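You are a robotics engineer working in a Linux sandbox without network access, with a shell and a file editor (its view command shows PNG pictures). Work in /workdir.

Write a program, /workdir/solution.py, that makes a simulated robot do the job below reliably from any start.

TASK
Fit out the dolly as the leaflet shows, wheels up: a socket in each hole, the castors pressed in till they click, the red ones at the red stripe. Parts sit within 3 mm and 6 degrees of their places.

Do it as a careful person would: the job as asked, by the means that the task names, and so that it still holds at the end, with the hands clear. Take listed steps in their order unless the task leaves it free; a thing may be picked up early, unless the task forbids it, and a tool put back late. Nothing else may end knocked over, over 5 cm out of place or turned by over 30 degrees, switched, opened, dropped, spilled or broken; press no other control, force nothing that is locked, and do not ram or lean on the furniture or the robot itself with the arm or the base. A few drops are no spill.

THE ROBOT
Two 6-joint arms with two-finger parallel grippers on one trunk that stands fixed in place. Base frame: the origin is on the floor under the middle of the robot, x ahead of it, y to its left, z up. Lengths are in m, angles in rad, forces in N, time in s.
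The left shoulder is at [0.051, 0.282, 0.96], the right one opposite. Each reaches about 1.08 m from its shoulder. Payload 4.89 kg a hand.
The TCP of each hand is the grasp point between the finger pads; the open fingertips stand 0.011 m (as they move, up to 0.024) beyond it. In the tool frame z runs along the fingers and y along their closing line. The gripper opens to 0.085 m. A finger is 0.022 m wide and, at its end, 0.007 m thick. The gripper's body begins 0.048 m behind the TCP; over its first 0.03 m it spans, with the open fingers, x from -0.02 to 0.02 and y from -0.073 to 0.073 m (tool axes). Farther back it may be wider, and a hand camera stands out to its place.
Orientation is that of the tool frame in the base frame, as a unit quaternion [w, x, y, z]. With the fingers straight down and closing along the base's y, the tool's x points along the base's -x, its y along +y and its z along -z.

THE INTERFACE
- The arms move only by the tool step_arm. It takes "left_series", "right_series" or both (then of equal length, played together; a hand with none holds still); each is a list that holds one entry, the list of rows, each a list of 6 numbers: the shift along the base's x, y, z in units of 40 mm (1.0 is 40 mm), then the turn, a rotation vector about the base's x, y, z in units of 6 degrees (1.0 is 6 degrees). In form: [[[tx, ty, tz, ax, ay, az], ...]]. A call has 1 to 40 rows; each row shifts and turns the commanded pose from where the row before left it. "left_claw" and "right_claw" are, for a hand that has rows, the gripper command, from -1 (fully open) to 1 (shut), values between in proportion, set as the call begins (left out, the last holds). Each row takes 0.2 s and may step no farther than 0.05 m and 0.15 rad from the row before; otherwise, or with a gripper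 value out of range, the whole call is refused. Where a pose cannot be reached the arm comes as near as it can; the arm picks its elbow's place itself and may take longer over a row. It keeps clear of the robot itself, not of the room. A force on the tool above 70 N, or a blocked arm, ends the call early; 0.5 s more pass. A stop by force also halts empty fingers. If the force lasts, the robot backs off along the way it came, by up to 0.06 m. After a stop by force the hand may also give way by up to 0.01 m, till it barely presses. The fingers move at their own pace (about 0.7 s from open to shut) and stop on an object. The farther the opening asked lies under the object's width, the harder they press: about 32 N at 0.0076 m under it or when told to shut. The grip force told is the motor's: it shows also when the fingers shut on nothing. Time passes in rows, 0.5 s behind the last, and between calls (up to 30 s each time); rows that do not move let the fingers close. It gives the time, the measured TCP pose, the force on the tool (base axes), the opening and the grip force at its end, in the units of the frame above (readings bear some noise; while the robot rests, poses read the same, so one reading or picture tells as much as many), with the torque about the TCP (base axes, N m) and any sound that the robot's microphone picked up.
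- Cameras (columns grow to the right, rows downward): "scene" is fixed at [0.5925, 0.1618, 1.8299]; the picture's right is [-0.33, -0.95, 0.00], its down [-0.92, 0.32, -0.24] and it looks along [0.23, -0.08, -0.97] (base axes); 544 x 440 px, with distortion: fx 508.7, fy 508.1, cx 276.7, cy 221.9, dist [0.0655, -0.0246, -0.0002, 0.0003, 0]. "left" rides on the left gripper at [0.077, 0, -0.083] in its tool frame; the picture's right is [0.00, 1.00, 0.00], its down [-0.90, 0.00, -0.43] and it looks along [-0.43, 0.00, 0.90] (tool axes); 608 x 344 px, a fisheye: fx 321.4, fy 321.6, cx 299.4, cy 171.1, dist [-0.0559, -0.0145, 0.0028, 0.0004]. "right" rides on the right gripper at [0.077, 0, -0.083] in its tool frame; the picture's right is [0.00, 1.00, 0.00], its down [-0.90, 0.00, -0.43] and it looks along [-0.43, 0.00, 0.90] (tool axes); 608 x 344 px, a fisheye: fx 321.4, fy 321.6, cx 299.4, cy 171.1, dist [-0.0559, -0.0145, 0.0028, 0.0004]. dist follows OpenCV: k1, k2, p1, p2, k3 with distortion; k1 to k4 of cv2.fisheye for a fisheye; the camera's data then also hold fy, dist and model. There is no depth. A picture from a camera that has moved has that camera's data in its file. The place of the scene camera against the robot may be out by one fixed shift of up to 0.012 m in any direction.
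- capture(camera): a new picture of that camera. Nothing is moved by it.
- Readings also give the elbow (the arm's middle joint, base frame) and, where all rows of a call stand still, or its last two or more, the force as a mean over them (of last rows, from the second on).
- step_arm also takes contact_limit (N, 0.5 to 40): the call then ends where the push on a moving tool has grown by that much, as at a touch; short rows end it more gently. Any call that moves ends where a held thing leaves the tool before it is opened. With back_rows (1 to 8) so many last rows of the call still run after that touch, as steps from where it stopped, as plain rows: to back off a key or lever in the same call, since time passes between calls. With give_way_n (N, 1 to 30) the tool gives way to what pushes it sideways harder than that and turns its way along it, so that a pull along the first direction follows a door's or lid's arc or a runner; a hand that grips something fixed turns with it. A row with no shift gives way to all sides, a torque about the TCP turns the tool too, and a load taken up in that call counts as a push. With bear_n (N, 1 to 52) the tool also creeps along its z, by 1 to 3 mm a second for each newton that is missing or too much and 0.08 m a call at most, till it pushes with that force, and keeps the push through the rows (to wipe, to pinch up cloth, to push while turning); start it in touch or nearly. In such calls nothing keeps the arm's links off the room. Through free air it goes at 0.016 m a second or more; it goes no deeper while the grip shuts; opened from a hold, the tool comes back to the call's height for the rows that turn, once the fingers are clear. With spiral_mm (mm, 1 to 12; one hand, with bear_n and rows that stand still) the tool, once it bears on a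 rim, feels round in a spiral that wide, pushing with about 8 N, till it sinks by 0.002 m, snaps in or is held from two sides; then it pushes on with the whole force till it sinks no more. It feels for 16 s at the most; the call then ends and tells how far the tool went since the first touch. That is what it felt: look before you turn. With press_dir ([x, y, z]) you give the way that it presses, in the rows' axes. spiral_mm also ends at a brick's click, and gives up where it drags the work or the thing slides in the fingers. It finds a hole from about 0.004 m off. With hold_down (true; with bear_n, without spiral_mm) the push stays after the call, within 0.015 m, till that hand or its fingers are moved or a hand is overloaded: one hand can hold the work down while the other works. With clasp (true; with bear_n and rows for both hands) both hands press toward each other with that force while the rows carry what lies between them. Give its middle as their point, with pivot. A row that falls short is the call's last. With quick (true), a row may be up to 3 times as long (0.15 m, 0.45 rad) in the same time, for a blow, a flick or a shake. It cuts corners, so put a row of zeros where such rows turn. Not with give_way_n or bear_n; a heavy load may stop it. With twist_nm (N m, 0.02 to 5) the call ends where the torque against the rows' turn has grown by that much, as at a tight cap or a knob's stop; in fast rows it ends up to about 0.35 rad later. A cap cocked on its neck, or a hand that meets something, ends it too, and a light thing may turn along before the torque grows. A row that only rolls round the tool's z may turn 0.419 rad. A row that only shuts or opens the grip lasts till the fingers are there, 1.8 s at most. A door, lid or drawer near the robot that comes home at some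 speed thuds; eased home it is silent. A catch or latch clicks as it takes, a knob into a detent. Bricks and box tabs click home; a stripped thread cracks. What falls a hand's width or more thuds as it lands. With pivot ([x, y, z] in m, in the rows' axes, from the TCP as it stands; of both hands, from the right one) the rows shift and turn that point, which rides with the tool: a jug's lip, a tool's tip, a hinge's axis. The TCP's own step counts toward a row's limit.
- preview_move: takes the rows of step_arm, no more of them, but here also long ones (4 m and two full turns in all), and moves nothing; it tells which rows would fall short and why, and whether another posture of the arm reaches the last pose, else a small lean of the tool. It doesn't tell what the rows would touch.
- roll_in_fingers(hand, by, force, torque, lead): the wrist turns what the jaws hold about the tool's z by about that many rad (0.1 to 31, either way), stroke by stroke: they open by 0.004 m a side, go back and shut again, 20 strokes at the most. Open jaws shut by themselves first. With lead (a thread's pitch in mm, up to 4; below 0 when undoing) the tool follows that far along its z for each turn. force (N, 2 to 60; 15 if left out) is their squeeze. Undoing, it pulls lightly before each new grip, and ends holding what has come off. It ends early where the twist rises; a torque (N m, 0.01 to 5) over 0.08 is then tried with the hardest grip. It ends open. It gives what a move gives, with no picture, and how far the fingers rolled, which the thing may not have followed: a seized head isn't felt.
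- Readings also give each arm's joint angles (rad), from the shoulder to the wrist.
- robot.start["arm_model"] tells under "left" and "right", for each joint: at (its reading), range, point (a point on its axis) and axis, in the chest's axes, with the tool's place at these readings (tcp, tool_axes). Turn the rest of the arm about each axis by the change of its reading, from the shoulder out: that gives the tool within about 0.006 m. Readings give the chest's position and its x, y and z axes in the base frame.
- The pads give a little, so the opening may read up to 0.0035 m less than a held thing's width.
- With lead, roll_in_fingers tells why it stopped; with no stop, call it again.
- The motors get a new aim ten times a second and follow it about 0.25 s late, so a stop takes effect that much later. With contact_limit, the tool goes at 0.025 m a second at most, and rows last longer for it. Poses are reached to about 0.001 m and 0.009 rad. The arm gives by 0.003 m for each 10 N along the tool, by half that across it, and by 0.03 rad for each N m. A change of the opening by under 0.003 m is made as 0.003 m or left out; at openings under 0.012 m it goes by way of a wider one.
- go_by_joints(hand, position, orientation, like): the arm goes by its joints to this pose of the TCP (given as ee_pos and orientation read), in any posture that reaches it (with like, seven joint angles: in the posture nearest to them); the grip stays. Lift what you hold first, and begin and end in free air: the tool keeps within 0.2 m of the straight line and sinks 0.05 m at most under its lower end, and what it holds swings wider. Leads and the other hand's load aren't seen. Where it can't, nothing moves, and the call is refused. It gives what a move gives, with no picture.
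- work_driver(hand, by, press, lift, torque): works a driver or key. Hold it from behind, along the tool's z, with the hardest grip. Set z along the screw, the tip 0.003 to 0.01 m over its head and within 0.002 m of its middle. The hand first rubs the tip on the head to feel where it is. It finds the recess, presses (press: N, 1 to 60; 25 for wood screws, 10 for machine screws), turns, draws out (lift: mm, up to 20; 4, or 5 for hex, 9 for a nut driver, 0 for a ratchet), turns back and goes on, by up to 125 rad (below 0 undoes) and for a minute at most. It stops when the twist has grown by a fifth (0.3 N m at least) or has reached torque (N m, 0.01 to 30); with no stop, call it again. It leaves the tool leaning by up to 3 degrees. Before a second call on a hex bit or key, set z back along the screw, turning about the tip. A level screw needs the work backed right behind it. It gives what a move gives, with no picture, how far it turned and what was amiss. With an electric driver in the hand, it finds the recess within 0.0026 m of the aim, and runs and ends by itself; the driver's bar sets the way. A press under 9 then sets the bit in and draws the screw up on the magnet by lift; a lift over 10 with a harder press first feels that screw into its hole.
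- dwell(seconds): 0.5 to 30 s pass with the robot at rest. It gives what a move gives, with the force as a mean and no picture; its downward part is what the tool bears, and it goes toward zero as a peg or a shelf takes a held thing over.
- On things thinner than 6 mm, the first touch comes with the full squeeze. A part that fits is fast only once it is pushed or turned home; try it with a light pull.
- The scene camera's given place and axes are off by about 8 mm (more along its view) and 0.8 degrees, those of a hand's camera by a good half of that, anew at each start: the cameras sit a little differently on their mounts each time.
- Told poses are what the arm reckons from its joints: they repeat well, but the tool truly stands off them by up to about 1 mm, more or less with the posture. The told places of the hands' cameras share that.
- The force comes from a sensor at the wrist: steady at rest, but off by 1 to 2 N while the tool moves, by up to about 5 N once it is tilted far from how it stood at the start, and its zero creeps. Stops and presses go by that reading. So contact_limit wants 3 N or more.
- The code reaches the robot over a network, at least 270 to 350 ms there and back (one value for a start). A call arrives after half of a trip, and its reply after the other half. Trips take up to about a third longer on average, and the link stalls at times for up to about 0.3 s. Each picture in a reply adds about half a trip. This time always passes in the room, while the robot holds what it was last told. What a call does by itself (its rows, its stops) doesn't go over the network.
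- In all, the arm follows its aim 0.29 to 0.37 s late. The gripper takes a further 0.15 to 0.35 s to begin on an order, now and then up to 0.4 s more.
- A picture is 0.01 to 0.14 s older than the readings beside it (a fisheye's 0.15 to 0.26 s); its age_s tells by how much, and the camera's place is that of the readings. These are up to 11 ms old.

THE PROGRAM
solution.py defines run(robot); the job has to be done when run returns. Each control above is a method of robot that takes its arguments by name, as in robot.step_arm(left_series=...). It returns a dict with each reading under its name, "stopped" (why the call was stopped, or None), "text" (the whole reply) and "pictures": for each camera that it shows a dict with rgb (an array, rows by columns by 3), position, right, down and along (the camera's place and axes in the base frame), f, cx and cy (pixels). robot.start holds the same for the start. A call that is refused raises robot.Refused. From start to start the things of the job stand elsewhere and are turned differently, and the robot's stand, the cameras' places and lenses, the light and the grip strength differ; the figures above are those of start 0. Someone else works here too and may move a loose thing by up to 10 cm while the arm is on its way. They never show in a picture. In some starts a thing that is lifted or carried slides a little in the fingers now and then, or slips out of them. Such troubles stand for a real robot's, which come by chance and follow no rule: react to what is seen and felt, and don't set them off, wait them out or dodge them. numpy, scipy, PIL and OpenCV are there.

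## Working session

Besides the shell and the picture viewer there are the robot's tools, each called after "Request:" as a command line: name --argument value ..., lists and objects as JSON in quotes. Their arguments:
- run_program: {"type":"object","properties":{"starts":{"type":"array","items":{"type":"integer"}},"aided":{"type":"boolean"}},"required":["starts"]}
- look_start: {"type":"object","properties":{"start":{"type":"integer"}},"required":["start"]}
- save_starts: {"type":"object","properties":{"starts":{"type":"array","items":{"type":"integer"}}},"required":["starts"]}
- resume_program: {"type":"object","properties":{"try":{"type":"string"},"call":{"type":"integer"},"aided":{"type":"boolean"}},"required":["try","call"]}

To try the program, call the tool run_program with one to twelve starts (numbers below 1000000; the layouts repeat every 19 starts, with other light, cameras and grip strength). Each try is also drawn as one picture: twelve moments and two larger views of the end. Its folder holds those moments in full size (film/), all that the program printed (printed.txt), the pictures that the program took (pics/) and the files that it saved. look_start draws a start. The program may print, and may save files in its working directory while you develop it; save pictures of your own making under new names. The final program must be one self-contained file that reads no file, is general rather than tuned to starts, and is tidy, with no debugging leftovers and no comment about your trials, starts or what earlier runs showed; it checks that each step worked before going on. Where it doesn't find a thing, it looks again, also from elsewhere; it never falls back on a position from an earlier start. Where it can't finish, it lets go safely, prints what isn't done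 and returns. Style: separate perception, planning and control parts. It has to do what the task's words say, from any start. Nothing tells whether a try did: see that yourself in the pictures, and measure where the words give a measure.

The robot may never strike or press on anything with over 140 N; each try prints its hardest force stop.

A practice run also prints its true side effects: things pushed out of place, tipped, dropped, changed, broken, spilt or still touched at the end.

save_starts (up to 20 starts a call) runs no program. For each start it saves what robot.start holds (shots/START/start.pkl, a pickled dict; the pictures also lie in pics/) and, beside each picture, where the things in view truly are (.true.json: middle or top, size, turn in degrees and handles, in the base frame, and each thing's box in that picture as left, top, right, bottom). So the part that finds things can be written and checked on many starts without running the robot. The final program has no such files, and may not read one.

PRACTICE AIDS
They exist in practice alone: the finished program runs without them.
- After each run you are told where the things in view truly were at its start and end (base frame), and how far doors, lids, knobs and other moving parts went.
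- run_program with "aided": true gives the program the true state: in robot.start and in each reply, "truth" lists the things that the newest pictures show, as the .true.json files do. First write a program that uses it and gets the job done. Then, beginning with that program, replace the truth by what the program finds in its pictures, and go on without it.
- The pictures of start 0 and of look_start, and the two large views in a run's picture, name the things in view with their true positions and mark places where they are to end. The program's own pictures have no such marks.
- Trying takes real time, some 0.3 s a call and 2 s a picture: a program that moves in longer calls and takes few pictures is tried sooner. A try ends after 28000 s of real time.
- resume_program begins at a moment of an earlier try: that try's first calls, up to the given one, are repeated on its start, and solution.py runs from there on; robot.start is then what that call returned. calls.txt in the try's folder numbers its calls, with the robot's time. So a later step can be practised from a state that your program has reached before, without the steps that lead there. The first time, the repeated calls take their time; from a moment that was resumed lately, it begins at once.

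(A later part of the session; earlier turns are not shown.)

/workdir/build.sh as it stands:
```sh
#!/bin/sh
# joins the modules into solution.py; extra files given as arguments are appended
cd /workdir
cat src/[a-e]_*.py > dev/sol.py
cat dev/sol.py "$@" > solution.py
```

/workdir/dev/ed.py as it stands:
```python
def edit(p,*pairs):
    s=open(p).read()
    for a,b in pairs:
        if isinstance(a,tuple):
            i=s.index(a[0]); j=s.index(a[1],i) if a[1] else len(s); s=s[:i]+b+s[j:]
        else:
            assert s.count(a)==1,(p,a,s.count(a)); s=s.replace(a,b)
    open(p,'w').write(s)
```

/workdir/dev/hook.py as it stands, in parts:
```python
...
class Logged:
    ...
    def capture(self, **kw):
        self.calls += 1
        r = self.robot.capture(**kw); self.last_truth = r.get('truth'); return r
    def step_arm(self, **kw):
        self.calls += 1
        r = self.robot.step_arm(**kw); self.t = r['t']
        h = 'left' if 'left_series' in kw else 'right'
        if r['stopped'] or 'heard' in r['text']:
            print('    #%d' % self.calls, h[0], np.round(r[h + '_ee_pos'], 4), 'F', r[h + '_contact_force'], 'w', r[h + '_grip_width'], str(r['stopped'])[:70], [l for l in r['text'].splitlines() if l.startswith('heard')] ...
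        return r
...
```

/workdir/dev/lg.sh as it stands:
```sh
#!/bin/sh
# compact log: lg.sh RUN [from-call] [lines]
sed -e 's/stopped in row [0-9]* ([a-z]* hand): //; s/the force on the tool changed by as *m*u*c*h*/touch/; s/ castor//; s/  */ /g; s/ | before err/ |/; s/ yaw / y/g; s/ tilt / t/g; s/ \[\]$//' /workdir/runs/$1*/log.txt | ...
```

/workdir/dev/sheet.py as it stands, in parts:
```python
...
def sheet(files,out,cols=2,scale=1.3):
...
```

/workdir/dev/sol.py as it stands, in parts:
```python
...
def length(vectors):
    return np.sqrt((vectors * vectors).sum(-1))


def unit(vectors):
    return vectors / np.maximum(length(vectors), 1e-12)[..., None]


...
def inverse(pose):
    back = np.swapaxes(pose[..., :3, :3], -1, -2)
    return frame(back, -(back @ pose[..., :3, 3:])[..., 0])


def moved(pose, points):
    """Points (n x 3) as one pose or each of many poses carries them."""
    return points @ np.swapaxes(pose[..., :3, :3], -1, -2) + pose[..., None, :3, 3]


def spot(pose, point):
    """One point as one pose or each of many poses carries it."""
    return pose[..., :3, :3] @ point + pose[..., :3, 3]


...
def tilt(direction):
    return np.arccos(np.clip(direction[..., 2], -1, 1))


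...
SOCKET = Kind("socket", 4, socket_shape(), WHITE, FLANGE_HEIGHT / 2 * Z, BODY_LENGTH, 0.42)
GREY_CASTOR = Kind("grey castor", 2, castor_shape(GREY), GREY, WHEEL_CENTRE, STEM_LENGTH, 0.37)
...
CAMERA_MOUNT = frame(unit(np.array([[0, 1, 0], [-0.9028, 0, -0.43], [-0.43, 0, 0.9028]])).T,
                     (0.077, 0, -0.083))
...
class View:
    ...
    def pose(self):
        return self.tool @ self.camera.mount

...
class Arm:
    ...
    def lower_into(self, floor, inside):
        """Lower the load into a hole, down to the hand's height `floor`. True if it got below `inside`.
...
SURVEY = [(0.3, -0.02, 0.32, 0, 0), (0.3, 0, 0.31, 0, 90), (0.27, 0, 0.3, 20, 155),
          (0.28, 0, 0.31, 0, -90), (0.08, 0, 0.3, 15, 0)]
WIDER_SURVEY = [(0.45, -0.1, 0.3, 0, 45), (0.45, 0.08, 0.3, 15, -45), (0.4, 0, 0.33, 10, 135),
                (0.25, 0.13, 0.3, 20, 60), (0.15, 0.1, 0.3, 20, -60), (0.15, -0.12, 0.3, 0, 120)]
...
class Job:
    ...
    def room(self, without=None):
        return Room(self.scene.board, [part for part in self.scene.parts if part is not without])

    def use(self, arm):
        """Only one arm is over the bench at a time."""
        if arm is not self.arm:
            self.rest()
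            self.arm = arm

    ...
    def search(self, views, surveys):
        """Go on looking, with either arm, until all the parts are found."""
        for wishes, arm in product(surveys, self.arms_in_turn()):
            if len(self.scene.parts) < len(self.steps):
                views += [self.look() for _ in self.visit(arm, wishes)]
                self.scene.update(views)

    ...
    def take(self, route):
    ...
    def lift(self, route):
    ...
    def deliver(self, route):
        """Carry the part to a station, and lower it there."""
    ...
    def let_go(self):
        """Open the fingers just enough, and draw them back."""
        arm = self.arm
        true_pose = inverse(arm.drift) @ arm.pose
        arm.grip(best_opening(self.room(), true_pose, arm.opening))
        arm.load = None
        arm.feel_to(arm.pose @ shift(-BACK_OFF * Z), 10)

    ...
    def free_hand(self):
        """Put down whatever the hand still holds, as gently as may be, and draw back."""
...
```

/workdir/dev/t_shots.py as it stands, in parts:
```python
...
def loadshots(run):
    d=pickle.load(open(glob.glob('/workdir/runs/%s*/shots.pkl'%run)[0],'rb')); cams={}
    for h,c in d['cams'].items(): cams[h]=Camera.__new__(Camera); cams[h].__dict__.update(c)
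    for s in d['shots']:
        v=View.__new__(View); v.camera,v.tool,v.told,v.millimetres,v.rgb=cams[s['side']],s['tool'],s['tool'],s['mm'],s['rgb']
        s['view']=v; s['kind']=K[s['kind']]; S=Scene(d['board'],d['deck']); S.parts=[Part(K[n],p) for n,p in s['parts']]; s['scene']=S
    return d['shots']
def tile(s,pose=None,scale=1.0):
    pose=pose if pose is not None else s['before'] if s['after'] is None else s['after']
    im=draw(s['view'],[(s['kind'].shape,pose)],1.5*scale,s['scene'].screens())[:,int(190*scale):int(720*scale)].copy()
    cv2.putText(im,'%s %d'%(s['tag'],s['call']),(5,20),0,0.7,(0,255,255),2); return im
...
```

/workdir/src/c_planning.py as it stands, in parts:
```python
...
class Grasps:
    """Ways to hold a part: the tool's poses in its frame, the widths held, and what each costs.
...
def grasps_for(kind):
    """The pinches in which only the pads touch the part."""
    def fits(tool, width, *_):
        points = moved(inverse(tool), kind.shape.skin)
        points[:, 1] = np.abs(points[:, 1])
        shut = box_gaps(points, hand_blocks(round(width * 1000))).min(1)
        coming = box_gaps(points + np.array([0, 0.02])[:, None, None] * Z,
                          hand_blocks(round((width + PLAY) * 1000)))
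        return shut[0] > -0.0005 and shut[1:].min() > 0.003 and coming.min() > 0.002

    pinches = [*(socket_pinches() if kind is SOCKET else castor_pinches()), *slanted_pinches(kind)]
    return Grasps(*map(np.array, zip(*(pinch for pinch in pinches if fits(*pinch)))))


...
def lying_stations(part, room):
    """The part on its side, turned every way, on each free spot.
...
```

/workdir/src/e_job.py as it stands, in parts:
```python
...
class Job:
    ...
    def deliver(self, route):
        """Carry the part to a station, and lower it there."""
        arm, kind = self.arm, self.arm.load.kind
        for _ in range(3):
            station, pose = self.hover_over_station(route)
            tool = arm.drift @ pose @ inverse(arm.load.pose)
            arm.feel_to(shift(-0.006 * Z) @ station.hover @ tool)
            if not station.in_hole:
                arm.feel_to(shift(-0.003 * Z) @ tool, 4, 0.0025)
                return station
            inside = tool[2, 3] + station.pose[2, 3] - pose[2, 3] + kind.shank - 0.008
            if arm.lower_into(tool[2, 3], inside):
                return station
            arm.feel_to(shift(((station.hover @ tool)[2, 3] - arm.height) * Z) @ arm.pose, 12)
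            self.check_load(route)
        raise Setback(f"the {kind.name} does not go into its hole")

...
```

Request:
run_program --starts '[98,200,201,202,203,204,205,206,207,208,209,210]'

```text
start 98: the program ran to its end; ended at 777 s after 275 calls; force stops 0; side effects: none; picture: runs/020_start98/film.png
truly, at the start (base frame, m): castor socket middle [0.845, 0.215, 0.767], turned -90.0 degrees; castor socket middle [0.716, 0.195, 0.767], turned 109.0 degrees; castor socket middle [0.836, -0.252, 0.767], turned 58.0 degrees; castor socket middle [0.701, -0.254, 0.767], turned -18.0 degrees; grey castor middle [0.845, 0.299, 0.801], turned -90.0 degrees; grey castor middle [0.765, 0.354, 0.768], turned -115.0 degrees; red braked castor middle [0.949, -0.31, 0.767], turned -34.0 degrees; red braked castor middle [0.789, -0.383, 0.767], turned -174.0 degrees
truly, at the end (base frame, m): castor socket middle [0.871, 0.108, 0.774], turned -35.0 degrees; castor socket middle [0.739, 0.108, 0.774], turned -178.0 degrees; castor socket middle [0.871, -0.108, 0.774], turned 52.0 degrees; castor socket middle [0.739, -0.108, 0.774], turned -90.0 degrees; grey castor middle [0.871, 0.097, 0.809], turned -90.0 degrees; grey castor middle [0.739, 0.097, 0.809], turned -90.0 degrees; red braked castor middle [0.871, -0.125, 0.809], turned -89.0 degrees; red braked castor middle [0.74, -0.125, 0.809], turned -88.0 degrees
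Looking again: the grey castor is not where it was.
moves 13 calls 275 t 777 real 450

start 200: the program ran to its end; ended at 931 s after 328 calls; force stops 0; side effects: none; picture: runs/020_start200/film.png
truly, at the start (base frame, m): castor socket middle [0.945, 0.315, 0.767], turned -90.0 degrees; castor socket middle [0.766, 0.254, 0.767], turned 70.0 degrees; castor socket middle [0.855, -0.085, 0.767], turned -28.0 degrees; castor socket middle [0.821, -0.148, 0.767], turned -90.0 degrees; grey castor middle [0.945, 0.399, 0.801], turned -90.0 degrees; grey castor middle [0.774, 0.384, 0.768], turned 75.0 degrees; red braked castor middle [0.949, -0.275, 0.767], turned -135.0 degrees; red braked castor middle [0.762, -0.268, 0.767], turned 7.0 degrees
truly, at the end (base frame, m): castor socket middle [0.971, 0.209, 0.774], turned -121.0 degrees; castor socket middle [0.839, 0.208, 0.774], turned -4.0 degrees; castor socket middle [0.972, -0.008, 0.774], turned -105.0 degrees; castor socket middle [0.839, -0.007, 0.774], turned -83.0 degrees; grey castor middle [0.84, 0.197, 0.809], turned -90.0 degrees; grey castor middle [0.972, 0.197, 0.809], turned -90.0 degrees; red braked castor middle [0.839, -0.025, 0.809], turned -91.0 degrees; red braked castor middle [0.972, -0.025, 0.809], turned -89.0 degrees
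Looking again: the fingers did not shut on the socket as they should.
Looking again: the grey castor has left the fingers.
moves 15 calls 328 t 930 real 520

start 201: the program ran to its end; ended at 865 s after 312 calls; force stops 0; side effects: none; picture: runs/020_start201/film.png
truly, at the start (base frame, m): castor socket middle [0.829, 0.125, 0.767], turned 71.0 degrees; castor socket middle [0.673, 0.141, 0.767], turned 105.0 degrees; castor socket middle [0.845, -0.299, 0.767], turned -114.0 degrees; castor socket middle [0.757, -0.298, 0.767], turned 104.0 degrees; grey castor middle [0.792, 0.322, 0.768], turned 93.0 degrees; grey castor middle [0.762, 0.216, 0.768], turned 68.0 degrees; red braked castor middle [0.909, -0.381, 0.767], turned -26.0 degrees; red braked castor middle [0.742, -0.365, 0.798], turned 74.0 degrees; dolly deck middle [0.805, -0.05, 0.766], turned -90.0 degrees; green work board middle [0.805, -0.05, 0.761], turned -90.0 degrees
truly, at the end (base frame, m): castor socket middle [0.87, 0.057, 0.774], turned 165.0 degrees; castor socket middle [0.738, 0.058, 0.774], turned 15.0 degrees; castor socket middle [0.871, -0.158, 0.774], turned 167.0 degrees; castor socket middle [0.738, -0.158, 0.774], turned 141.0 degrees; grey castor middle [0.871, 0.046, 0.809], turned -90.0 degrees; grey castor middle [0.739, 0.046, 0.809], turned -90.0 degrees; red braked castor middle [0.739, -0.176, 0.809], turned -90.0 degrees; red braked castor middle [0.871, -0.176, 0.809], turned -89.0 degrees
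Looking again: the socket has left the fingers.
moves 14 calls 312 t 864 real 494

start 202: the program ran to its end; ended at 1153 s after 422 calls; force stops 0; side effects: none; picture: runs/020_start202/film.png
truly, at the start (base frame, m): castor socket middle [0.845, 0.165, 0.767], turned -90.0 degrees; castor socket middle [0.663, 0.116, 0.767], turned -58.0 degrees; castor socket middle [0.936, -0.281, 0.767], turned -77.0 degrees; castor socket middle [0.738, -0.227, 0.767], turned 142.0 degrees; grey castor middle [0.845, 0.249, 0.801], turned -90.0 degrees; grey castor middle [0.736, 0.2, 0.771], turned -101.0 degrees; red braked castor middle [0.905, -0.353, 0.767], turned 135.0 degrees; red braked castor middle [0.805, -0.432, 0.767], turned 144.0 degrees; dolly deck middle [0.805, -0.05, 0.766], turned -90.0 degrees; green work board middle [0.805, -0.05, 0.761], turned -90.0 degrees
truly, at the end (base frame, m): castor socket middle [0.871, 0.058, 0.774], turned -153.0 degrees; castor socket middle [0.738, 0.058, 0.774], turned 104.0 degrees; castor socket middle [0.871, -0.158, 0.774], turned -150.0 degrees; castor socket middle [0.739, -0.158, 0.774], turned -67.0 degrees; grey castor middle [0.739, 0.047, 0.809], turned -90.0 degrees; grey castor middle [0.871, 0.047, 0.809], turned -90.0 degrees; red braked castor middle [0.739, -0.175, 0.809], turned -90.0 degrees; red braked castor middle [0.871, -0.175, 0.809], turned -90.0 degrees
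Looking again: the fingers did not shut on the socket as they should.
Looking again: the grey castor has left the fingers.
Looking again: the grey castor has left the fingers.
Looking again: the grey castor does not show where it was left.
Looking again: the grey castor is not where it was.
moves 19 calls 422 t 1153 real 617

start 203: the program ran to its end; ended at 954 s after 331 calls; force stops 0; side effects: none; picture: runs/020_start203/film.png
truly, at the start (base frame, m): castor socket middle [0.818, 0.233, 0.767], turned -142.0 degrees; castor socket middle [0.699, 0.232, 0.767], turned -54.0 degrees; castor socket middle [0.79, -0.212, 0.767], turned 5.0 degrees; castor socket middle [0.705, -0.215, 0.767], turned -95.0 degrees; grey castor middle [0.845, 0.349, 0.801], turned -90.0 degrees; grey castor middle [0.696, 0.409, 0.768], turned 139.0 degrees; red braked castor middle [0.894, -0.337, 0.767], turned 102.0 degrees; red braked castor middle [0.725, -0.349, 0.767], turned -129.0 degrees; dolly deck middle [0.805, 0.05, 0.766], turned -90.0 degrees; green work board middle [0.805, 0.05, 0.761], turned -90.0 degrees
truly, at the end (base frame, m): castor socket middle [0.871, 0.158, 0.774], turned 135.0 degrees; castor socket middle [0.739, -0.058, 0.774], turned 61.0 degrees; castor socket middle [0.871, -0.058, 0.774], turned -76.0 degrees; castor socket middle [0.739, 0.158, 0.774], turned -135.0 degrees; grey castor middle [0.871, 0.147, 0.809], turned -89.0 degrees; grey castor middle [0.739, 0.147, 0.809], turned -91.0 degrees; red braked castor middle [0.739, -0.075, 0.809], turned -89.0 degrees; red braked castor middle [0.871, -0.075, 0.809], turned -89.0 degrees
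Looking again: the fingers did not shut on the socket as they should.
Looking again: the grey castor has left the fingers.
moves 15 calls 331 t 954 real 529

start 204: the program ran to its end; ended at 852 s after 302 calls; force stops 0; side effects: none; picture: runs/020_start204/film.png
truly, at the start (base frame, m): castor socket middle [0.845, 0.265, 0.767], turned -90.0 degrees; castor socket middle [0.755, 0.265, 0.767], turned -90.0 degrees; castor socket middle [0.842, -0.124, 0.767], turned 179.0 degrees; castor socket middle [0.695, -0.188, 0.767], turned -167.0 degrees; grey castor middle [0.768, 0.305, 0.777], turned -141.0 degrees; grey castor middle [0.722, 0.405, 0.768], turned -90.0 degrees; red braked castor middle [0.929, -0.222, 0.767], turned -63.0 degrees; red braked castor middle [0.732, -0.331, 0.767], turned 141.0 degrees; dolly deck middle [0.805, 0.05, 0.766], turned -90.0 degrees; green work board middle [0.805, 0.05, 0.761], turned -90.0 degrees
truly, at the end (base frame, m): castor socket middle [0.871, 0.158, 0.774], turned 30.0 degrees; castor socket middle [0.739, 0.158, 0.774], turned -85.0 degrees; castor socket middle [0.871, -0.058, 0.774], turned 135.0 degrees; castor socket middle [0.739, -0.058, 0.774], turned -9.0 degrees; grey castor middle [0.739, 0.147, 0.809], turned -90.0 degrees; grey castor middle [0.871, 0.147, 0.809], turned -91.0 degrees; red braked castor middle [0.871, -0.075, 0.809], turned -90.0 degrees; red braked castor middle [0.739, -0.075, 0.809], turned -90.0 degrees
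Looking again: the fingers did not shut on the socket as they should.
Looking again: the grey castor has left the fingers.
moves 14 calls 302 t 852 real 487

start 205: the program ran to its end; ended at 1189 s after 469 calls; force stops 0; side effects: none; picture: runs/020_start205/film.png
truly, at the start (base frame, m): castor socket middle [0.865, 0.179, 0.767], turned 39.0 degrees; castor socket middle [0.717, 0.205, 0.767], turned 20.0 degrees; castor socket middle [0.95, -0.173, 0.767], turned -179.0 degrees; castor socket middle [0.763, -0.185, 0.763], turned -179.0 degrees; grey castor middle [0.895, 0.299, 0.801], turned -90.0 degrees; grey castor middle [0.816, 0.373, 0.768], turned 115.0 degrees; red braked castor middle [0.969, -0.273, 0.767], turned 2.0 degrees; red braked castor middle [0.764, -0.246, 0.778], turned 4.0 degrees
truly, at the end (base frame, m): castor socket middle [0.921, 0.108, 0.774], turned -35.0 degrees; castor socket middle [0.789, 0.109, 0.774], turned -135.0 degrees; castor socket middle [0.921, -0.107, 0.774], turned 162.0 degrees; castor socket middle [0.789, -0.107, 0.774], turned 88.0 degrees; grey castor middle [0.921, 0.097, 0.809], turned -89.0 degrees; grey castor middle [0.789, 0.097, 0.809], turned -90.0 degrees; red braked castor middle [0.789, -0.125, 0.809], turned -90.0 degrees; red braked castor middle [0.921, -0.125, 0.809], turned -91.0 degrees
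Looking again: the socket does not go into its hole.
Looking again: the red castor has left the fingers.
moves 13 calls 469 t 1189 real 624

start 206: the program ran to its end; ended at 685 s after 245 calls; force stops 0; side effects: none; picture: runs/020_start206/film.png
truly, at the start (base frame, m): castor socket middle [0.825, 0.231, 0.767], turned 126.0 degrees; castor socket middle [0.675, 0.273, 0.767], turned 67.0 degrees; castor socket middle [0.873, -0.224, 0.767], turned -40.0 degrees; castor socket middle [0.681, -0.213, 0.767], turned -127.0 degrees; grey castor middle [0.845, 0.349, 0.801], turned -90.0 degrees; grey castor middle [0.667, 0.337, 0.768], turned 116.0 degrees; red braked castor middle [0.848, -0.283, 0.794], turned 56.0 degrees; red braked castor middle [0.75, -0.305, 0.767], turned 27.0 degrees
truly, at the end (base frame, m): castor socket middle [0.871, 0.158, 0.774], turned -58.0 degrees; castor socket middle [0.739, 0.157, 0.774], turned -78.0 degrees; castor socket middle [0.871, -0.058, 0.774], turned -80.0 degrees; castor socket middle [0.739, -0.058, 0.774], turned -140.0 degrees; grey castor middle [0.871, 0.147, 0.809], turned -89.0 degrees; grey castor middle [0.739, 0.147, 0.809], turned -89.0 degrees; red braked castor middle [0.871, -0.075, 0.809], turned -90.0 degrees; red braked castor middle [0.739, -0.075, 0.809], turned -90.0 degrees
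Looking again: the fingers met something on their way round the red castor.
moves 11 calls 245 t 685 real 412

start 207: the program ran to its end; ended at 826 s after 295 calls; force stops 0; side effects: none; picture: runs/020_start207/film.png
truly, at the start (base frame, m): castor socket middle [0.845, 0.365, 0.767], turned -90.0 degrees; castor socket middle [0.745, 0.331, 0.767], turned 33.0 degrees; castor socket middle [0.814, -0.098, 0.767], turned -172.0 degrees; castor socket middle [0.714, -0.078, 0.767], turned 83.0 degrees; grey castor middle [0.845, 0.449, 0.801], turned -90.0 degrees; grey castor middle [0.699, 0.432, 0.768], turned 20.0 degrees; red braked castor middle [0.907, -0.18, 0.767], turned 98.0 degrees; red braked castor middle [0.726, -0.217, 0.767], turned 80.0 degrees; dolly deck middle [0.805, 0.15, 0.766], turned -90.0 degrees; green work board middle [0.805, 0.15, 0.761], turned -90.0 degrees
truly, at the end (base frame, m): castor socket middle [0.87, 0.258, 0.774], turned -16.0 degrees; castor socket middle [0.738, 0.042, 0.774], turned -116.0 degrees; castor socket middle [0.87, 0.041, 0.774], turned -166.0 degrees; castor socket middle [0.738, 0.258, 0.774], turned 156.0 degrees; grey castor middle [0.871, 0.246, 0.809], turned -90.0 degrees; grey castor middle [0.739, 0.246, 0.809], turned -90.0 degrees; red braked castor middle [0.739, 0.024, 0.809], turned -88.0 degrees; red braked castor middle [0.87, 0.024, 0.809], turned -91.0 degrees
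Looking again: the fingers did not shut on the socket as they should.
moves 14 calls 295 t 826 real 456

start 208: the program ran to its end; ended at 740 s after 265 calls; force stops 0; side effects: none; picture: runs/020_start208/film.png
truly, at the start (base frame, m): castor socket middle [0.845, 0.265, 0.767], turned -90.0 degrees; castor socket middle [0.662, 0.25, 0.767], turned 180.0 degrees; castor socket middle [0.897, -0.233, 0.767], turned 70.0 degrees; castor socket middle [0.76, -0.207, 0.767], turned 93.0 degrees; grey castor middle [0.845, 0.349, 0.801], turned -90.0 degrees; grey castor middle [0.696, 0.334, 0.768], turned 165.0 degrees; red braked castor middle [0.764, -0.313, 0.767], turned 144.0 degrees; red braked castor middle [0.677, -0.285, 0.767], turned 128.0 degrees; dolly deck middle [0.805, 0.05, 0.766], turned -90.0 degrees; green work board middle [0.805, 0.05, 0.761], turned -90.0 degrees
truly, at the end (base frame, m): castor socket middle [0.871, 0.158, 0.774], turned 51.0 degrees; castor socket middle [0.739, 0.158, 0.774], turned 78.0 degrees; castor socket middle [0.871, -0.058, 0.774], turned 110.0 degrees; castor socket middle [0.739, -0.058, 0.774], turned 32.0 degrees; grey castor middle [0.871, 0.147, 0.809], turned -90.0 degrees; grey castor middle [0.739, 0.147, 0.809], turned -89.0 degrees; red braked castor middle [0.871, -0.075, 0.809], turned -90.0 degrees; red braked castor middle [0.739, -0.075, 0.809], turned -89.0 degrees
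Looking again: the socket has left the fingers.
moves 12 calls 265 t 740 real 426

start 209: the program ran to its end; ended at 732 s after 265 calls; force stops 0; side effects: none; picture: runs/020_start209/film.png
truly, at the start (base frame, m): castor socket middle [0.895, 0.315, 0.767], turned -90.0 degrees; castor socket middle [0.748, 0.318, 0.767], turned -165.0 degrees; castor socket middle [0.851, -0.152, 0.767], turned 50.0 degrees; castor socket middle [0.762, -0.139, 0.767], turned 12.0 degrees; grey castor middle [0.895, 0.399, 0.801], turned -90.0 degrees; grey castor middle [0.834, 0.474, 0.768], turned -142.0 degrees; red braked castor middle [0.838, -0.28, 0.767], turned -49.0 degrees; red braked castor middle [0.76, -0.308, 0.767], turned -65.0 degrees; dolly deck middle [0.855, 0.1, 0.766], turned -90.0 degrees
truly, at the end (base frame, m): castor socket middle [0.921, 0.208, 0.774], turned -147.0 degrees; castor socket middle [0.921, -0.008, 0.774], turned 137.0 degrees; castor socket middle [0.789, -0.008, 0.774], turned -45.0 degrees; grey castor middle [0.921, 0.197, 0.809], turned -90.0 degrees; grey castor middle [0.789, 0.197, 0.809], turned -89.0 degrees; red braked castor middle [0.789, -0.025, 0.809], turned -90.0 degrees; red braked castor middle [0.921, -0.025, 0.809], turned -88.0 degrees
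Looking again: the red castor has left the fingers.
moves 12 calls 265 t 731 real 404

start 210: the program ran to its end; ended at 898 s after 329 calls; force stops 0; side effects: none; picture: runs/020_start210/film.png
truly, at the start (base frame, m): castor socket middle [0.945, 0.165, 0.767], turned -90.0 degrees; castor socket middle [0.765, 0.133, 0.767], turned -9.0 degrees; castor socket middle [0.87, -0.31, 0.767], turned -26.0 degrees; castor socket middle [0.806, -0.264, 0.767], turned 113.0 degrees; grey castor middle [0.873, 0.322, 0.768], turned 84.0 degrees; grey castor middle [0.783, 0.262, 0.768], turned 131.0 degrees; red braked castor middle [0.937, -0.41, 0.767], turned 45.0 degrees; red braked castor middle [0.812, -0.449, 0.767], turned -178.0 degrees
truly, at the end (base frame, m): castor socket middle [0.971, 0.058, 0.774], turned -88.0 degrees; castor socket middle [0.971, -0.158, 0.774], turned -91.0 degrees; castor socket middle [0.838, -0.158, 0.774], turned 120.0 degrees; grey castor middle [0.839, 0.047, 0.809], turned -91.0 degrees; grey castor middle [0.971, 0.047, 0.809], turned -90.0 degrees; red braked castor middle [0.839, -0.175, 0.809], turned -90.0 degrees; red braked castor middle [0.97, -0.175, 0.809], turned -91.0 degrees
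Looking again: the red castor has left the fingers.
Looking again: the red castor has left the fingers.
moves 15 calls 329 t 898 real 488
```

```bash
cd /workdir; for s in 200 202 203 204 207; do dev/lg.sh 020_start$s | grep -B3 -A8 "did not shut" | grep "take\|Look\|rests\|#" | cut -c1-90 | head -5; echo; done; dev/lg.sh 020_start205 | awk '/take/{n=NR; b=""} {b=b"\n"$0} /does not go/{print b; exit}' | grep -v touch | cut -c1-100;  dev/lg.sh 020_start205 | grep -A12 "does not go" | cut -c1-100
```

```text
#41 t139 take socket [185. -50. 26.] right cost 1.7 w28 lean 30
Looking again: the fingers did not shut on the socket as they should.
 socket [ 0.18 -0.08 0.04] 0.63 0.91 rests
#55 t179 take socket [181. -81. 27.] right cost 1.7 w28 lean 30

#41 t131 take socket [177. -67. 26.] right cost 0.8 w28 lean 0
Looking again: the fingers did not shut on the socket as they should.
 socket [ 0.172 -0.136 -0. ] 0.58 0.88 rests
#55 t172 take socket [231. 131. 25.] right cost 0.9 w28 lean 10

#59 t193 take socket [-182. -106. 26.] left cost 0.8 w28 lean 0
Looking again: the fingers did not shut on the socket as they should.
 socket [-0.22 -0.136 -0. ] 0.60 0.88 rests
#74 t238 take socket [ 265. -100. 26.] right cost 0.9 w28 lean 10

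#77 t230 take socket [ 238. -110. 26.] right cost 0.8 w28 lean 0
Looking again: the fingers did not shut on the socket as they should.
 socket [ 0.292 -0.144 0. ] 0.62 0.83 rests
#91 t268 take socket [ 292. -143. 5.] right cost 7.0 w15 lean 45
 #102 r [ 0.8708 -0.3145 0.7839] F [1.2, -0.4, 2.3] w 0.0155 touch

#58 t165 take socket [-181. -60. 26.] left cost 0.8 w28 lean 0
Looking again: the fingers did not shut on the socket as they should.
 socket [-0.164 -0.144 0. ] 0.64 0.78 rests
#72 t204 take socket [228. -91. 26.] left cost 0.8 w28 lean 0


#74 t229 take socket [175. -93. 14.] left cost 2.2 w28 lean 33
 still socket 0.3 0.64
 held 4.4 0.60
 held 0.2 0.70
 lowered False calls 60 left 17.1 [-2.2 -1.5]
 held 0.1 0.70
 held 0.1 0.67
 lowered False calls 52 left 14.3 [-1.5 -1.4]
 held 0.1 0.67
 held 0.1 0.67
 lowered False calls 51 left 14.2 [-1.9 -1.4]
 held 0.1 0.68
Looking again: the socket does not go into its hole.
Looking again: the socket does not go into its hole.
 #266 l [0.835 0.0115 0.824 ] F [-0.8, -1.0, -0.6] w 0.0272 touch
 still red 6.9 0.38
 still socket 0.9 0.82
 still socket 0.6 0.82
 red [ 0.22 -0.096 0.016] 0.83 0.21 rests
 socket [-0.012 -0.016 0.056] 0.77 0.81 rests
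#276 t654 take socket [ -6. -20. 54.] right cost 0.9 w28 lean 10
 still socket 0.5 0.80
 held 0.4 0.55
 held 0.1 0.60
 lowered True calls 3 left -0.8 [ 0.1 -0.1]
 leave hole [108. -66. 28.] lean 10 F [0.9 0.4 0. ]
```

```bash
cd /workdir; for f in runs/020*/log.txt; do awk -v f=$(echo $f | cut -c15-17) '/ take /{k=$4" "$(NF-2)" l"$NF; c=$1} /left the tool/{print f,c,k,$1,$3,$4,$5,$6}' $f; done; dev/lg.sh 020_start202 | awk '/take/{n=NR; b=""} {b=b"\n"$0} /does not show/{print b; exit}' | cut -c1-100;  dev/lg.sh 020_start202 | grep -A22 "does not show" | cut -c1-100
```

```text
200 #106 grey w50 l30 #115 [0.9597 0.2671 0.8965] F
201 #24 socket w28 l10 #33 [0.8325 0.1223 0.8651] F
202 #126 grey w50 l15 #132 [0.8441 0.2477 0.8721] F
202 #140 grey w50 l46 #146 [0.8333 0.2013 0.8204] F
203 #153 grey w50 l17 #162 [0.725 0.2616 0.9072] F
204 #168 grey w32 l7 #176 [0.7566 0.1788 0.8629] F
205 #358 red w50 l47 #367 [ 0.8246 -0.1724 0.9059]
208 #42 socket w28 l10 #51 [ 0.879 -0.1388 0.8648]
209 #191 red w50 l29 #200 [ 0.7854 -0.1079 0.9072]
210 #194 red w50 l31 #203 [ 0.8358 -0.3796 0.906
210 #241 red w50 l2 #247 [ 0.9489 -0.4257 0.829

#212 t622 take grey [-387. -86. 16.] left cost 1.4 w50 lean 45
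 still grey 2.0 0.73
 held 10.5 0.59
 held 6.8 0.49
 held 0.1 0.47
 #228 l [0.7264 0.0459 0.8686] F [-0.3, 0.5, 0.7] w 0.0491 touch
 #231 l [0.7273 0.0472 0.8688] F [-0.4, 0.5, 0.7] w 0.0491 touch
 #234 l [0.7255 0.0474 0.8685] F [-0.8, 0.6, 0.5] w 0.0491 touch
 #237 l [0.7264 0.0451 0.8687] F [-0.4, 0.4, 0.4] w 0.0491 touch
 #240 l [0.7269 0.0475 0.8685] F [-0.6, 0.2, 0.1] w 0.0491 touch
 #243 l [0.7248 0.0456 0.8687] F [-0.2, 0.5, 0.6] w 0.0491 touch
 #246 l [0.729 0.047 0.8683] F [-0.1, 0.3, 0.4] w 0.0491 touch
 #249 l [0.7237 0.0475 0.8685] F [-0.4, 0.5, 0.5] w 0.0491 touch
 #252 l [0.7282 0.0445 0.8684] F [-0.7, 0.2, 0.2] w 0.0491 touch
 #255 l [0.7252 0.0491 0.8683] F [-0.4, 0.2, 0.3] w 0.0491 touch
 #258 l [0.7258 0.0435 0.8684] F [-0.3, 0.5, 0.3] w 0.0491 touch
 #261 l [0.7275 0.0481 0.8683] F [-0.9, 0.1, 0.5] w 0.0491 touch
 #264 l [0.7229 0.046 0.8589] F [0.1, 0.5, -0.2] w 0.0491 touch
 lowered True calls 40 left 10.0 [-3.2 -0.4]
 leave pressed [-108. -66. 37.] lean 39 F [-1.1 0.2 -1.5]
 still grey 1.7 0.15
Looking again: the grey does not show where it was left.
Looking again: the grey does not show where it was left.
 still grey 1.0 0.72
 still socket 2.3 0.52
 still socket 1.5 0.86
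 grey [-0.084 -0.056 0.04 ] 0.78 0.66 rests
#288 t795 take grey [-83. -72. 45.] right cost 2.4 w50 lean 16
 still grey 0.7 0.75
 held 0.6 0.63
 held 0.3 0.66
 #301 r [0.7219 0.046 0.8353] F [-2.0, -4.0, 2.8] w 0.0491 touch
 lowered True calls 1 left 2.1 [-0.1 -0.4]
 leave hole [-108. -66. 37.] lean 76 F [-2. -4. 2.8]
 still grey 2.6 0.68
#305 t841 take grey [-95. -66. 78.] left cost 0.0 w50 lean 11
 still grey 5.2 0.78
Looking again: the grey is not where it was.
 still grey 1.0 0.71
 still socket 3.9 0.24
 still socket 1.7 0.84
 grey [-0.1 -0.064 0.08 ] 0.63 0.68 rests
#314 t862 take grey [-95. -66. 77.] left cost 0.0 w50 lean 0
 still grey 1.6 0.69
 held 2.5 0.63
```

```bash
cd /workdir/dev; python t_shots.py 020_start205 | cut -c1-400; python t_shots.py 020_start202 | grep -o "('[hc]', 2[0-9][0-9])" | tr '\n' ' '; python - <<'E'
from t_shots import *
a=[s for s in loadshots('020_start205') if 76<s['call']<210][:4]; b=[s for s in loadshots('020_start202') if 212<s['call']<285][1:5]
sheet([tile(s,None,0.8) for s in a+b],'/workdir/v/a.png',4,1)
E
```

```text
[('c', 26), ('h', 32), ('h', 35), ('c', 40), ('c', 43), ('h', 49), ('h', 52), ('c', 57), ('c', 60), ('h', 66), ('h', 69), ('c', 74), ('c', 76), ('h', 82), ('h', 85), ('h', 149), ('h', 151), ('h', 207), ('h', 209), ('h', 264), ('c', 278), ('h', 284), ('h', 287), ('c', 294), ('c', 297), ('h', 303), ('h', 306), ('c', 321), ('c', 323), ('h', 329), ('h', 332), ('c', 337), ('c', 339), ('h', 345), ('c', 
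('h', 201) ('c', 214) ('h', 220) ('h', 223) ('h', 226) ('c', 280) ('c', 290) ('h', 296) ('h', 299) 
```

View /workdir/v/a.png

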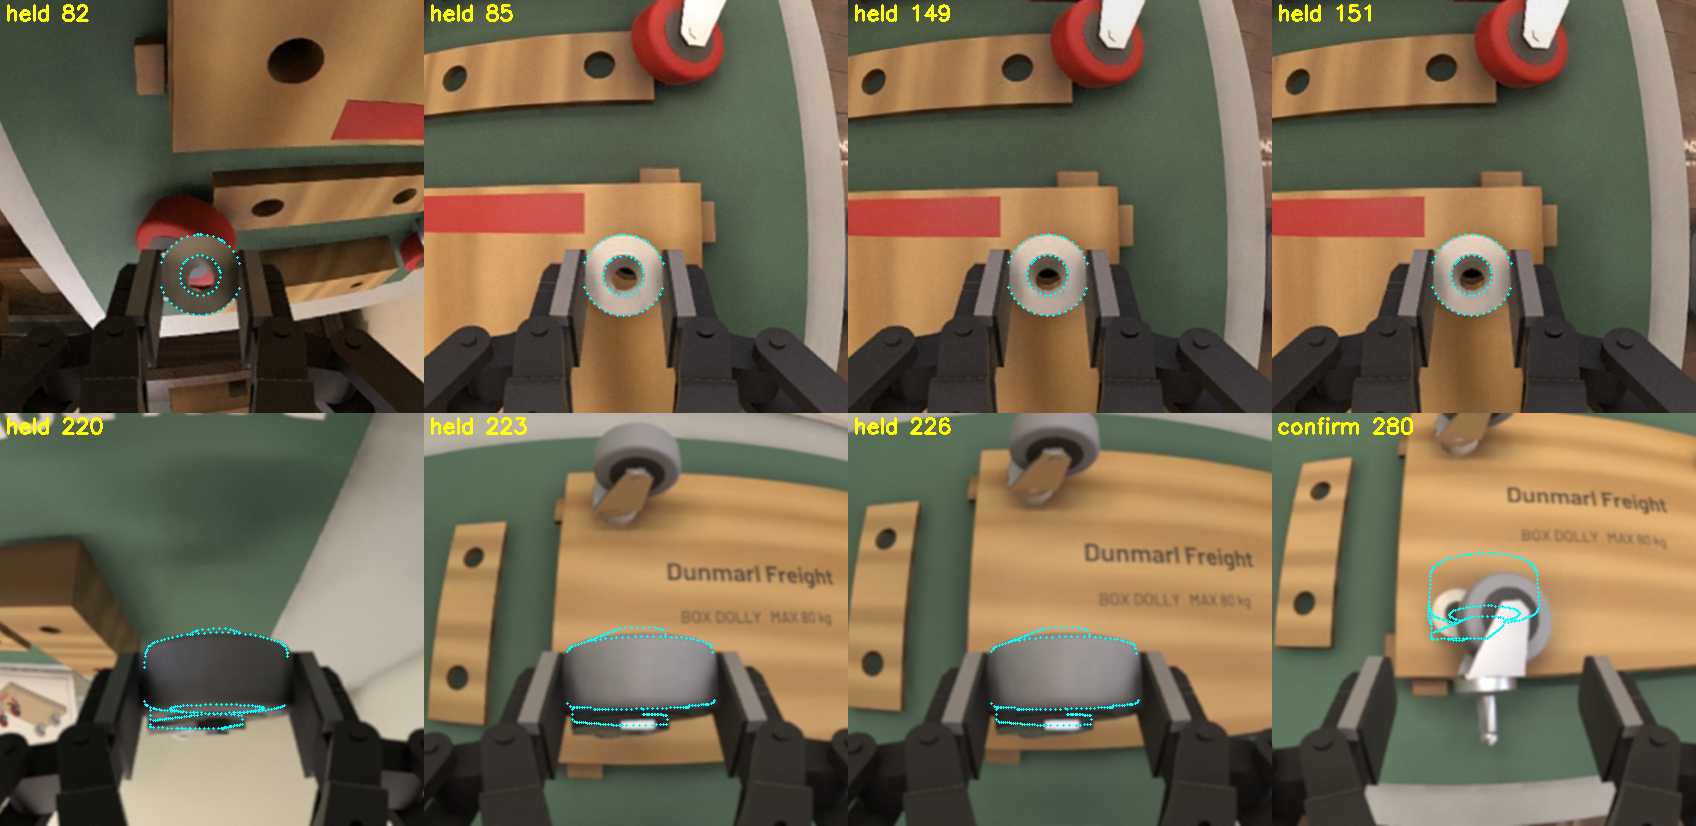

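```bash
cd /workdir; cat runs/01[2-9]*/log.txt runs/020*/log.txt | awk '/ take /{k=$4} /lowered/{if ($6>3.5) printf "%s %s %s; ", k,$2,$6; n++} END {print n}'; grep -n "#41 t139" -A4 runs/020_start200/log.txt | cut -c1-100; sed -n 42,52p runs/020_start200/calls.txt | tr '\n' ';'; grep "#58 t165" runs/020_start207/log.txt;  sed -n 59,66p runs/020_start207/calls.txt | tr '\n' ';'
```

```text
socket left ]; red True 4.9; red True 13.5; red False 25.3; red False 25.3; red False 25.5; red False 25.3; red False 25.6; red True 4.2; grey True 4.2; grey True 10.0; socket False 17.1; socket False 14.3; socket False 14.2; 312
16:#41 t139 take socket [185. -50.  26.] right cost 1.7 w28 lean 30
17-    still socket 0.4 0.73
18-Looking again: the fingers did not shut on the socket as they should.
19-    still red castor 1.5 0.79
20-    still red castor 2.9 0.68
42 144.0 s step_arm;43 144.3 s capture;44 147.7 s step_arm;45 151.4 s step_arm;46 153.8 s step_arm;47 156.4 s step_arm;48 160.2 s step_arm;49 163.6 s step_arm;50 166.2 s step_arm;51 166.5 s capture;52 171.1 s step_arm;#58 t165 take socket [-181.  -60.   26.] left cost 0.8 w28 lean 0
59 169.7 s step_arm;60 170.1 s capture;61 173.3 s step_arm;62 177.0 s step_arm;63 179.7 s step_arm;64 182.1 s step_arm;65 185.8 s step_arm;66 189.3 s step_arm;
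```

```bash
cd /workdir; cat > /tmp/e7.py <<'E'
import sys,re; sys.path.insert(0,'dev')
from ed import edit
edit('src/e_job.py',
('''            inside = tool[2, 3] + station.pose[2, 3] - pose[2, 3] + kind.shank - 0.008
            if arm.lower_into(tool[2, 3], inside):''',
'''            seated = tool[2, 3] + station.pose[2, 3] - pose[2, 3]
            if arm.lower_into(tool[2, 3], inside=seated + (0.0125 if kind is SOCKET else 0.007)):'''))
edit('src/c_planning.py',
('''    return Grasps(*map(np.array, zip(*(pinch for pinch in pinches if fits(*pinch)))))
''','''    tools, widths, costs, exact = map(np.array, zip(*(each for each in pinches if fits(*each))))
    off_axis = tilt(unit(spot(tools, CAMERA_MOUNT[:3, 3]) - kind.centre))
    end_on = np.exp(-(off_axis / 0.22) ** 2)  # seen along its axis, a part hides how it leans
    return Grasps(tools, widths, costs + 1.5 * end_on * exact, exact)
'''))
E
python /tmp/e7.py; ./build.sh; cd dev; OMP_NUM_THREADS=1 python t_plan2.py 71 72; cd ..; cat > solution.py <<'E'
import numpy as np
def run(robot):
    def show(r):
        T=[t for t in robot.capture(camera='left')['truth'] if 'socket' in t['name'] and t['centre'][1]>0.27 and t['centre'][0]<0.8]
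        print(np.round(r['left_ee_pos'],3),r['left_contact_force'],r['left_grip_width'],[(np.round(t['centre'],3).tolist(),t['tilt']) for t in T])
    for i in range(7):
        show(robot.step_arm(left_series=[[[0,0,-0.125,0,0,0]]*2+[[0]*6]*2]))
    show(robot.step_arm(left_series=[[[0]*6]*4],left_claw=1))
E
```

```text
14 14s gL c2.0 l31>61*|gL c0.1 l14>15|gL c6.8 w32 l7>44~|gR c1.3 l44>45|rR c2.2 l30>59*|rR c0.4 l15>14|rR c1.5 l45>45
15 15s gL c0.1 l21>21|gL c2.0 l16>74*|gL c0.0 l0>0|rR c5.5 w72 l8>29~|rR c1.3 l44>45|rR c5.8 w72 l14>15~|rR c1.8 l29>59*|rR c0.0 l0>0
```

Request:
resume_program --try "runs/020_start207" --call 60 --aided true

```text
start 207: the program ran to its end; ended at 189 s after 16 calls; force stops 0; side effects: none; picture: runs/021_start207/film.png
truly, at the start (base frame, m): castor socket middle [0.845, 0.365, 0.767], turned -90.0 degrees; castor socket middle [0.745, 0.331, 0.767], turned 33.0 degrees; castor socket middle [0.814, -0.098, 0.767], turned -172.0 degrees; castor socket middle [0.714, -0.078, 0.767], turned 83.0 degrees; grey castor middle [0.845, 0.449, 0.801], turned -90.0 degrees; grey castor middle [0.699, 0.432, 0.768], turned 20.0 degrees; red braked castor middle [0.907, -0.18, 0.767], turned 98.0 degrees; red braked castor middle [0.726, -0.217, 0.767], turned 80.0 degrees; dolly deck middle [0.805, 0.15, 0.766], turned -90.0 degrees; green work board middle [0.805, 0.15, 0.761], turned -90.0 degrees
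truly, at the end (base frame, m): castor socket middle [0.871, 0.257, 0.774], turned -15.0 degrees; castor socket middle [0.666, 0.318, 0.767], turned 166.0 degrees; castor socket middle [0.871, 0.041, 0.774], turned -167.0 degrees; castor socket middle [0.714, -0.078, 0.767], turned 83.0 degrees; grey castor middle [0.845, 0.449, 0.801], turned -90.0 degrees; grey castor middle [0.699, 0.432, 0.768], turned 20.0 degrees; red braked castor middle [0.907, -0.18, 0.767], turned 98.0 degrees; red braked castor middle [0.726, -0.217, 0.767], turned 80.0 degrees; dolly deck middle [0.805, 0.15, 0.766], turned -90.0 degrees; green work board middle [0.805, 0.15, 0.761], turned -90.0 degrees; leaflet middle [1.118, 0.141, 0.873], turned -95.0 degrees
[0.745 0.331 0.859] [-0.3, -0.6, 0.4] 0.0403 [([0.745, 0.331, 0.767], 0)]
[0.745 0.331 0.849] [-0.1, -0.2, -0.1] 0.0403 [([0.745, 0.331, 0.767], 0)]
[0.745 0.331 0.839] [-0.1, 0.4, -0.2] 0.0403 [([0.666, 0.318, 0.767], 180)]
[0.745 0.331 0.829] [0.0, 0.4, 0.2] 0.0403 [([0.666, 0.318, 0.767], 180)]
[0.745 0.331 0.819] [0.2, 0.1, 0.5] 0.0403 [([0.666, 0.318, 0.767], 180)]
[0.745 0.331 0.809] [0.0, -0.1, -0.1] 0.0403 [([0.666, 0.318, 0.767], 180)]
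[0.745 0.33  0.798] [0.0, 0.8, 0.3] 0.0403 [([0.666, 0.318, 0.767], 180)]
[0.745 0.33  0.798] [0.4, 0.6, 0.5] 0.0 [([0.666, 0.318, 0.767], 180)]
```

```bash
cd /workdir; for f in runs/01[1-9]*/log.txt runs/020*/log.txt; do awk -v f=$(echo $f | sed 's/.*start//; s/\/.*//') '/has left the fingers/{w=1} /Searching/{print f,$0} / take /{w=0} w&&/^    (socket|grey|red) /{gsub(/ +/," "); gsub(/ castor/,""); printf "%s%s;",f,$0}' $f; done; echo
cat > dev/hook_off.py <<'E'

# lays parts on the bench beside the mat, forgets them, and goes on
_find = Job.find_everything
def _find2(self):
    _find(self)
    global free_spots
    keep = free_spots
    for kind, where in ((SOCKET, (0.475, -0.06)), (SOCKET, (-0.47, 0.05)), (GREY_CASTOR, (-0.48, -0.1))):
        free_spots = lambda room: moved(room.board, np.array([(*where, -0.012)]))
        part = min((p for p in self.scene.parts if p.kind is kind and abs(spot(inverse(self.scene.board), p.centre)[0]) < 0.42 and (kind is SOCKET or tilt(p.pose[:3, 2]) > 1)), key=lambda p: length(p.centre - free_spots(self.room())[0]))
        goals = list(lying_stations(part, self.room(part)))
        route = self.route(part, goals, [])
        print('LAY', kind.name, where, route.cost)
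        if np.isfinite(route.cost):
            try:
                self.use(self.arms[route.arm]); self.take(route); self.lift(route); self.deliver(route); self.let_go()
            except Setback as e:
                print('LAY failed', e); self.free_hand()
    free_spots = keep
    self.scene.parts = []
    self.search([], [SURVEY, WIDER_SURVEY])
Job.find_everything = _find2
E
./build.sh dev/hook.py dev/hook_off.py
```

```text
39 Searching the whole bench: a socket is nowhere to be seen.
39 Searching the whole bench: a socket is nowhere to be seen.
39 Searching the whole bench: a socket is nowhere to be seen.
53 red [ 0.252 -0.056 0.024] [0.74 0.55];9 grey [-0.212 -0.016 0.032] [0.76 0.75];111 red [0.396 0.064 0.032] [0.72 0.5 ];113 red [ 0.316 -0.128 0.016] [0.71 0.63];98 Searching the whole bench: a socket is not to be seen.
98 Searching the whole bench: a socket is not to be seen.
98 Searching the whole bench: a socket is not to be seen.
200 grey [-0.276 -0.048 -0. ] 0.78 0.75 rests;201 socket [-0.172 0.024 0.032] 0.77 0.90 rests;202 grey [-0.252 0.024 0.032] 0.86 0.75 rests;202 grey [-0.252 0.024 0.016] 0.76 0.88 rests;203 grey [-0.172 -0.032 0.032] 0.67 0.77 rests;204 grey [-0.172 -0.064 0.008] 0.68 0.75 rests;205 red [ 0.212 -0.048 0.032] 0.72 0.46 rests;208 socket [0.236 0.088 0.024] 0.65 0.52 rests;209 red [ 0.204 -0.064 0.016] 0.76 0.60 rests;210 red [ 0.324 -0.128 0.032] 0.79 0.64 rests;210 red [0.372 0.064 0.024] 0.71 0.63 rests;
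```

Request:
run_program --starts '[117,130]' --aided true

```text
start 117: the program ran to its end; ended at 999 s after 304 calls; force stops 0; side effects: none; picture: runs/022_start117/film.png
truly, at the start (base frame, m): castor socket middle [0.845, 0.215, 0.767], turned -90.0 degrees; castor socket middle [0.716, 0.195, 0.767], turned 109.0 degrees; castor socket middle [0.836, -0.252, 0.767], turned 58.0 degrees; castor socket middle [0.701, -0.254, 0.767], turned -18.0 degrees; grey castor middle [0.845, 0.299, 0.801], turned -90.0 degrees; grey castor middle [0.765, 0.354, 0.768], turned -115.0 degrees; red braked castor middle [0.949, -0.31, 0.767], turned -34.0 degrees; red braked castor middle [0.789, -0.383, 0.767], turned -174.0 degrees; dolly deck middle [0.805, 0.0, 0.766], turned -90.0 degrees; green work board middle [0.805, 0.0, 0.761], turned -90.0 degrees
truly, at the end (base frame, m): castor socket middle [0.856, 0.469, 0.751], turned 87.0 degrees; castor socket middle [0.871, 0.108, 0.774], turned -94.0 degrees; castor socket middle [0.871, -0.108, 0.774], turned 122.0 degrees; castor socket middle [0.739, 0.108, 0.774], turned -97.0 degrees; grey castor middle [0.845, 0.299, 0.801], turned -90.0 degrees; grey castor middle [0.706, 0.48, 0.756], turned 180.0 degrees; red braked castor middle [0.949, -0.31, 0.767], turned -34.0 degrees; red braked castor middle [0.789, -0.383, 0.767], turned -174.0 degrees
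Searching the whole bench: a socket is not to be seen.
Searching the whole bench: a socket is not to be seen.
Searching the whole bench: a socket is not to be seen.
Stopping: a socket is not to be seen.
Not done: socket 4 of 4.
Not done: grey castor 1 of 2.
Not done: grey castor 2 of 2.
Not done: red castor 1 of 2.
Not done: red castor 2 of 2.
moves 6 calls 304 t 999 real 451

start 130: the program ran to its end; ended at 1150 s after 365 calls; force stops 0; side effects: none; picture: runs/022_start130/film.png
truly, at the start (base frame, m): castor socket middle [0.825, 0.231, 0.767], turned 126.0 degrees; castor socket middle [0.675, 0.273, 0.767], turned 67.0 degrees; castor socket middle [0.873, -0.224, 0.767], turned -40.0 degrees; castor socket middle [0.681, -0.213, 0.767], turned -127.0 degrees; grey castor middle [0.845, 0.349, 0.801], turned -90.0 degrees; grey castor middle [0.667, 0.337, 0.768], turned 116.0 degrees; red braked castor middle [0.848, -0.283, 0.794], turned 56.0 degrees; red braked castor middle [0.75, -0.305, 0.767], turned 27.0 degrees; dolly deck middle [0.805, 0.05, 0.766], turned -90.0 degrees; green work board middle [0.805, 0.05, 0.761], turned -90.0 degrees
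truly, at the end (base frame, m): castor socket middle [0.739, 0.158, 0.774], turned -62.0 degrees; castor socket middle [0.871, 0.158, 0.774], turned 61.0 degrees; castor socket middle [0.871, -0.058, 0.774], turned -80.0 degrees; castor socket middle [0.739, -0.058, 0.774], turned -37.0 degrees; grey castor middle [0.871, 0.147, 0.809], turned -90.0 degrees; grey castor middle [0.705, 0.529, 0.756], turned 0.0 degrees; red braked castor middle [0.848, -0.282, 0.794], turned 56.0 degrees; red braked castor middle [0.75, -0.305, 0.767], turned 27.0 degrees
Searching the whole bench: a socket is not to be seen.
Searching the whole bench: a socket is not to be seen.
Searching the whole bench: a grey castor is not to be seen.
Stopping: a grey castor is not to be seen.
Not done: grey castor 2 of 2.
Not done: red castor 1 of 2.
Not done: red castor 2 of 2.
moves 8 calls 365 t 1150 real 513
```

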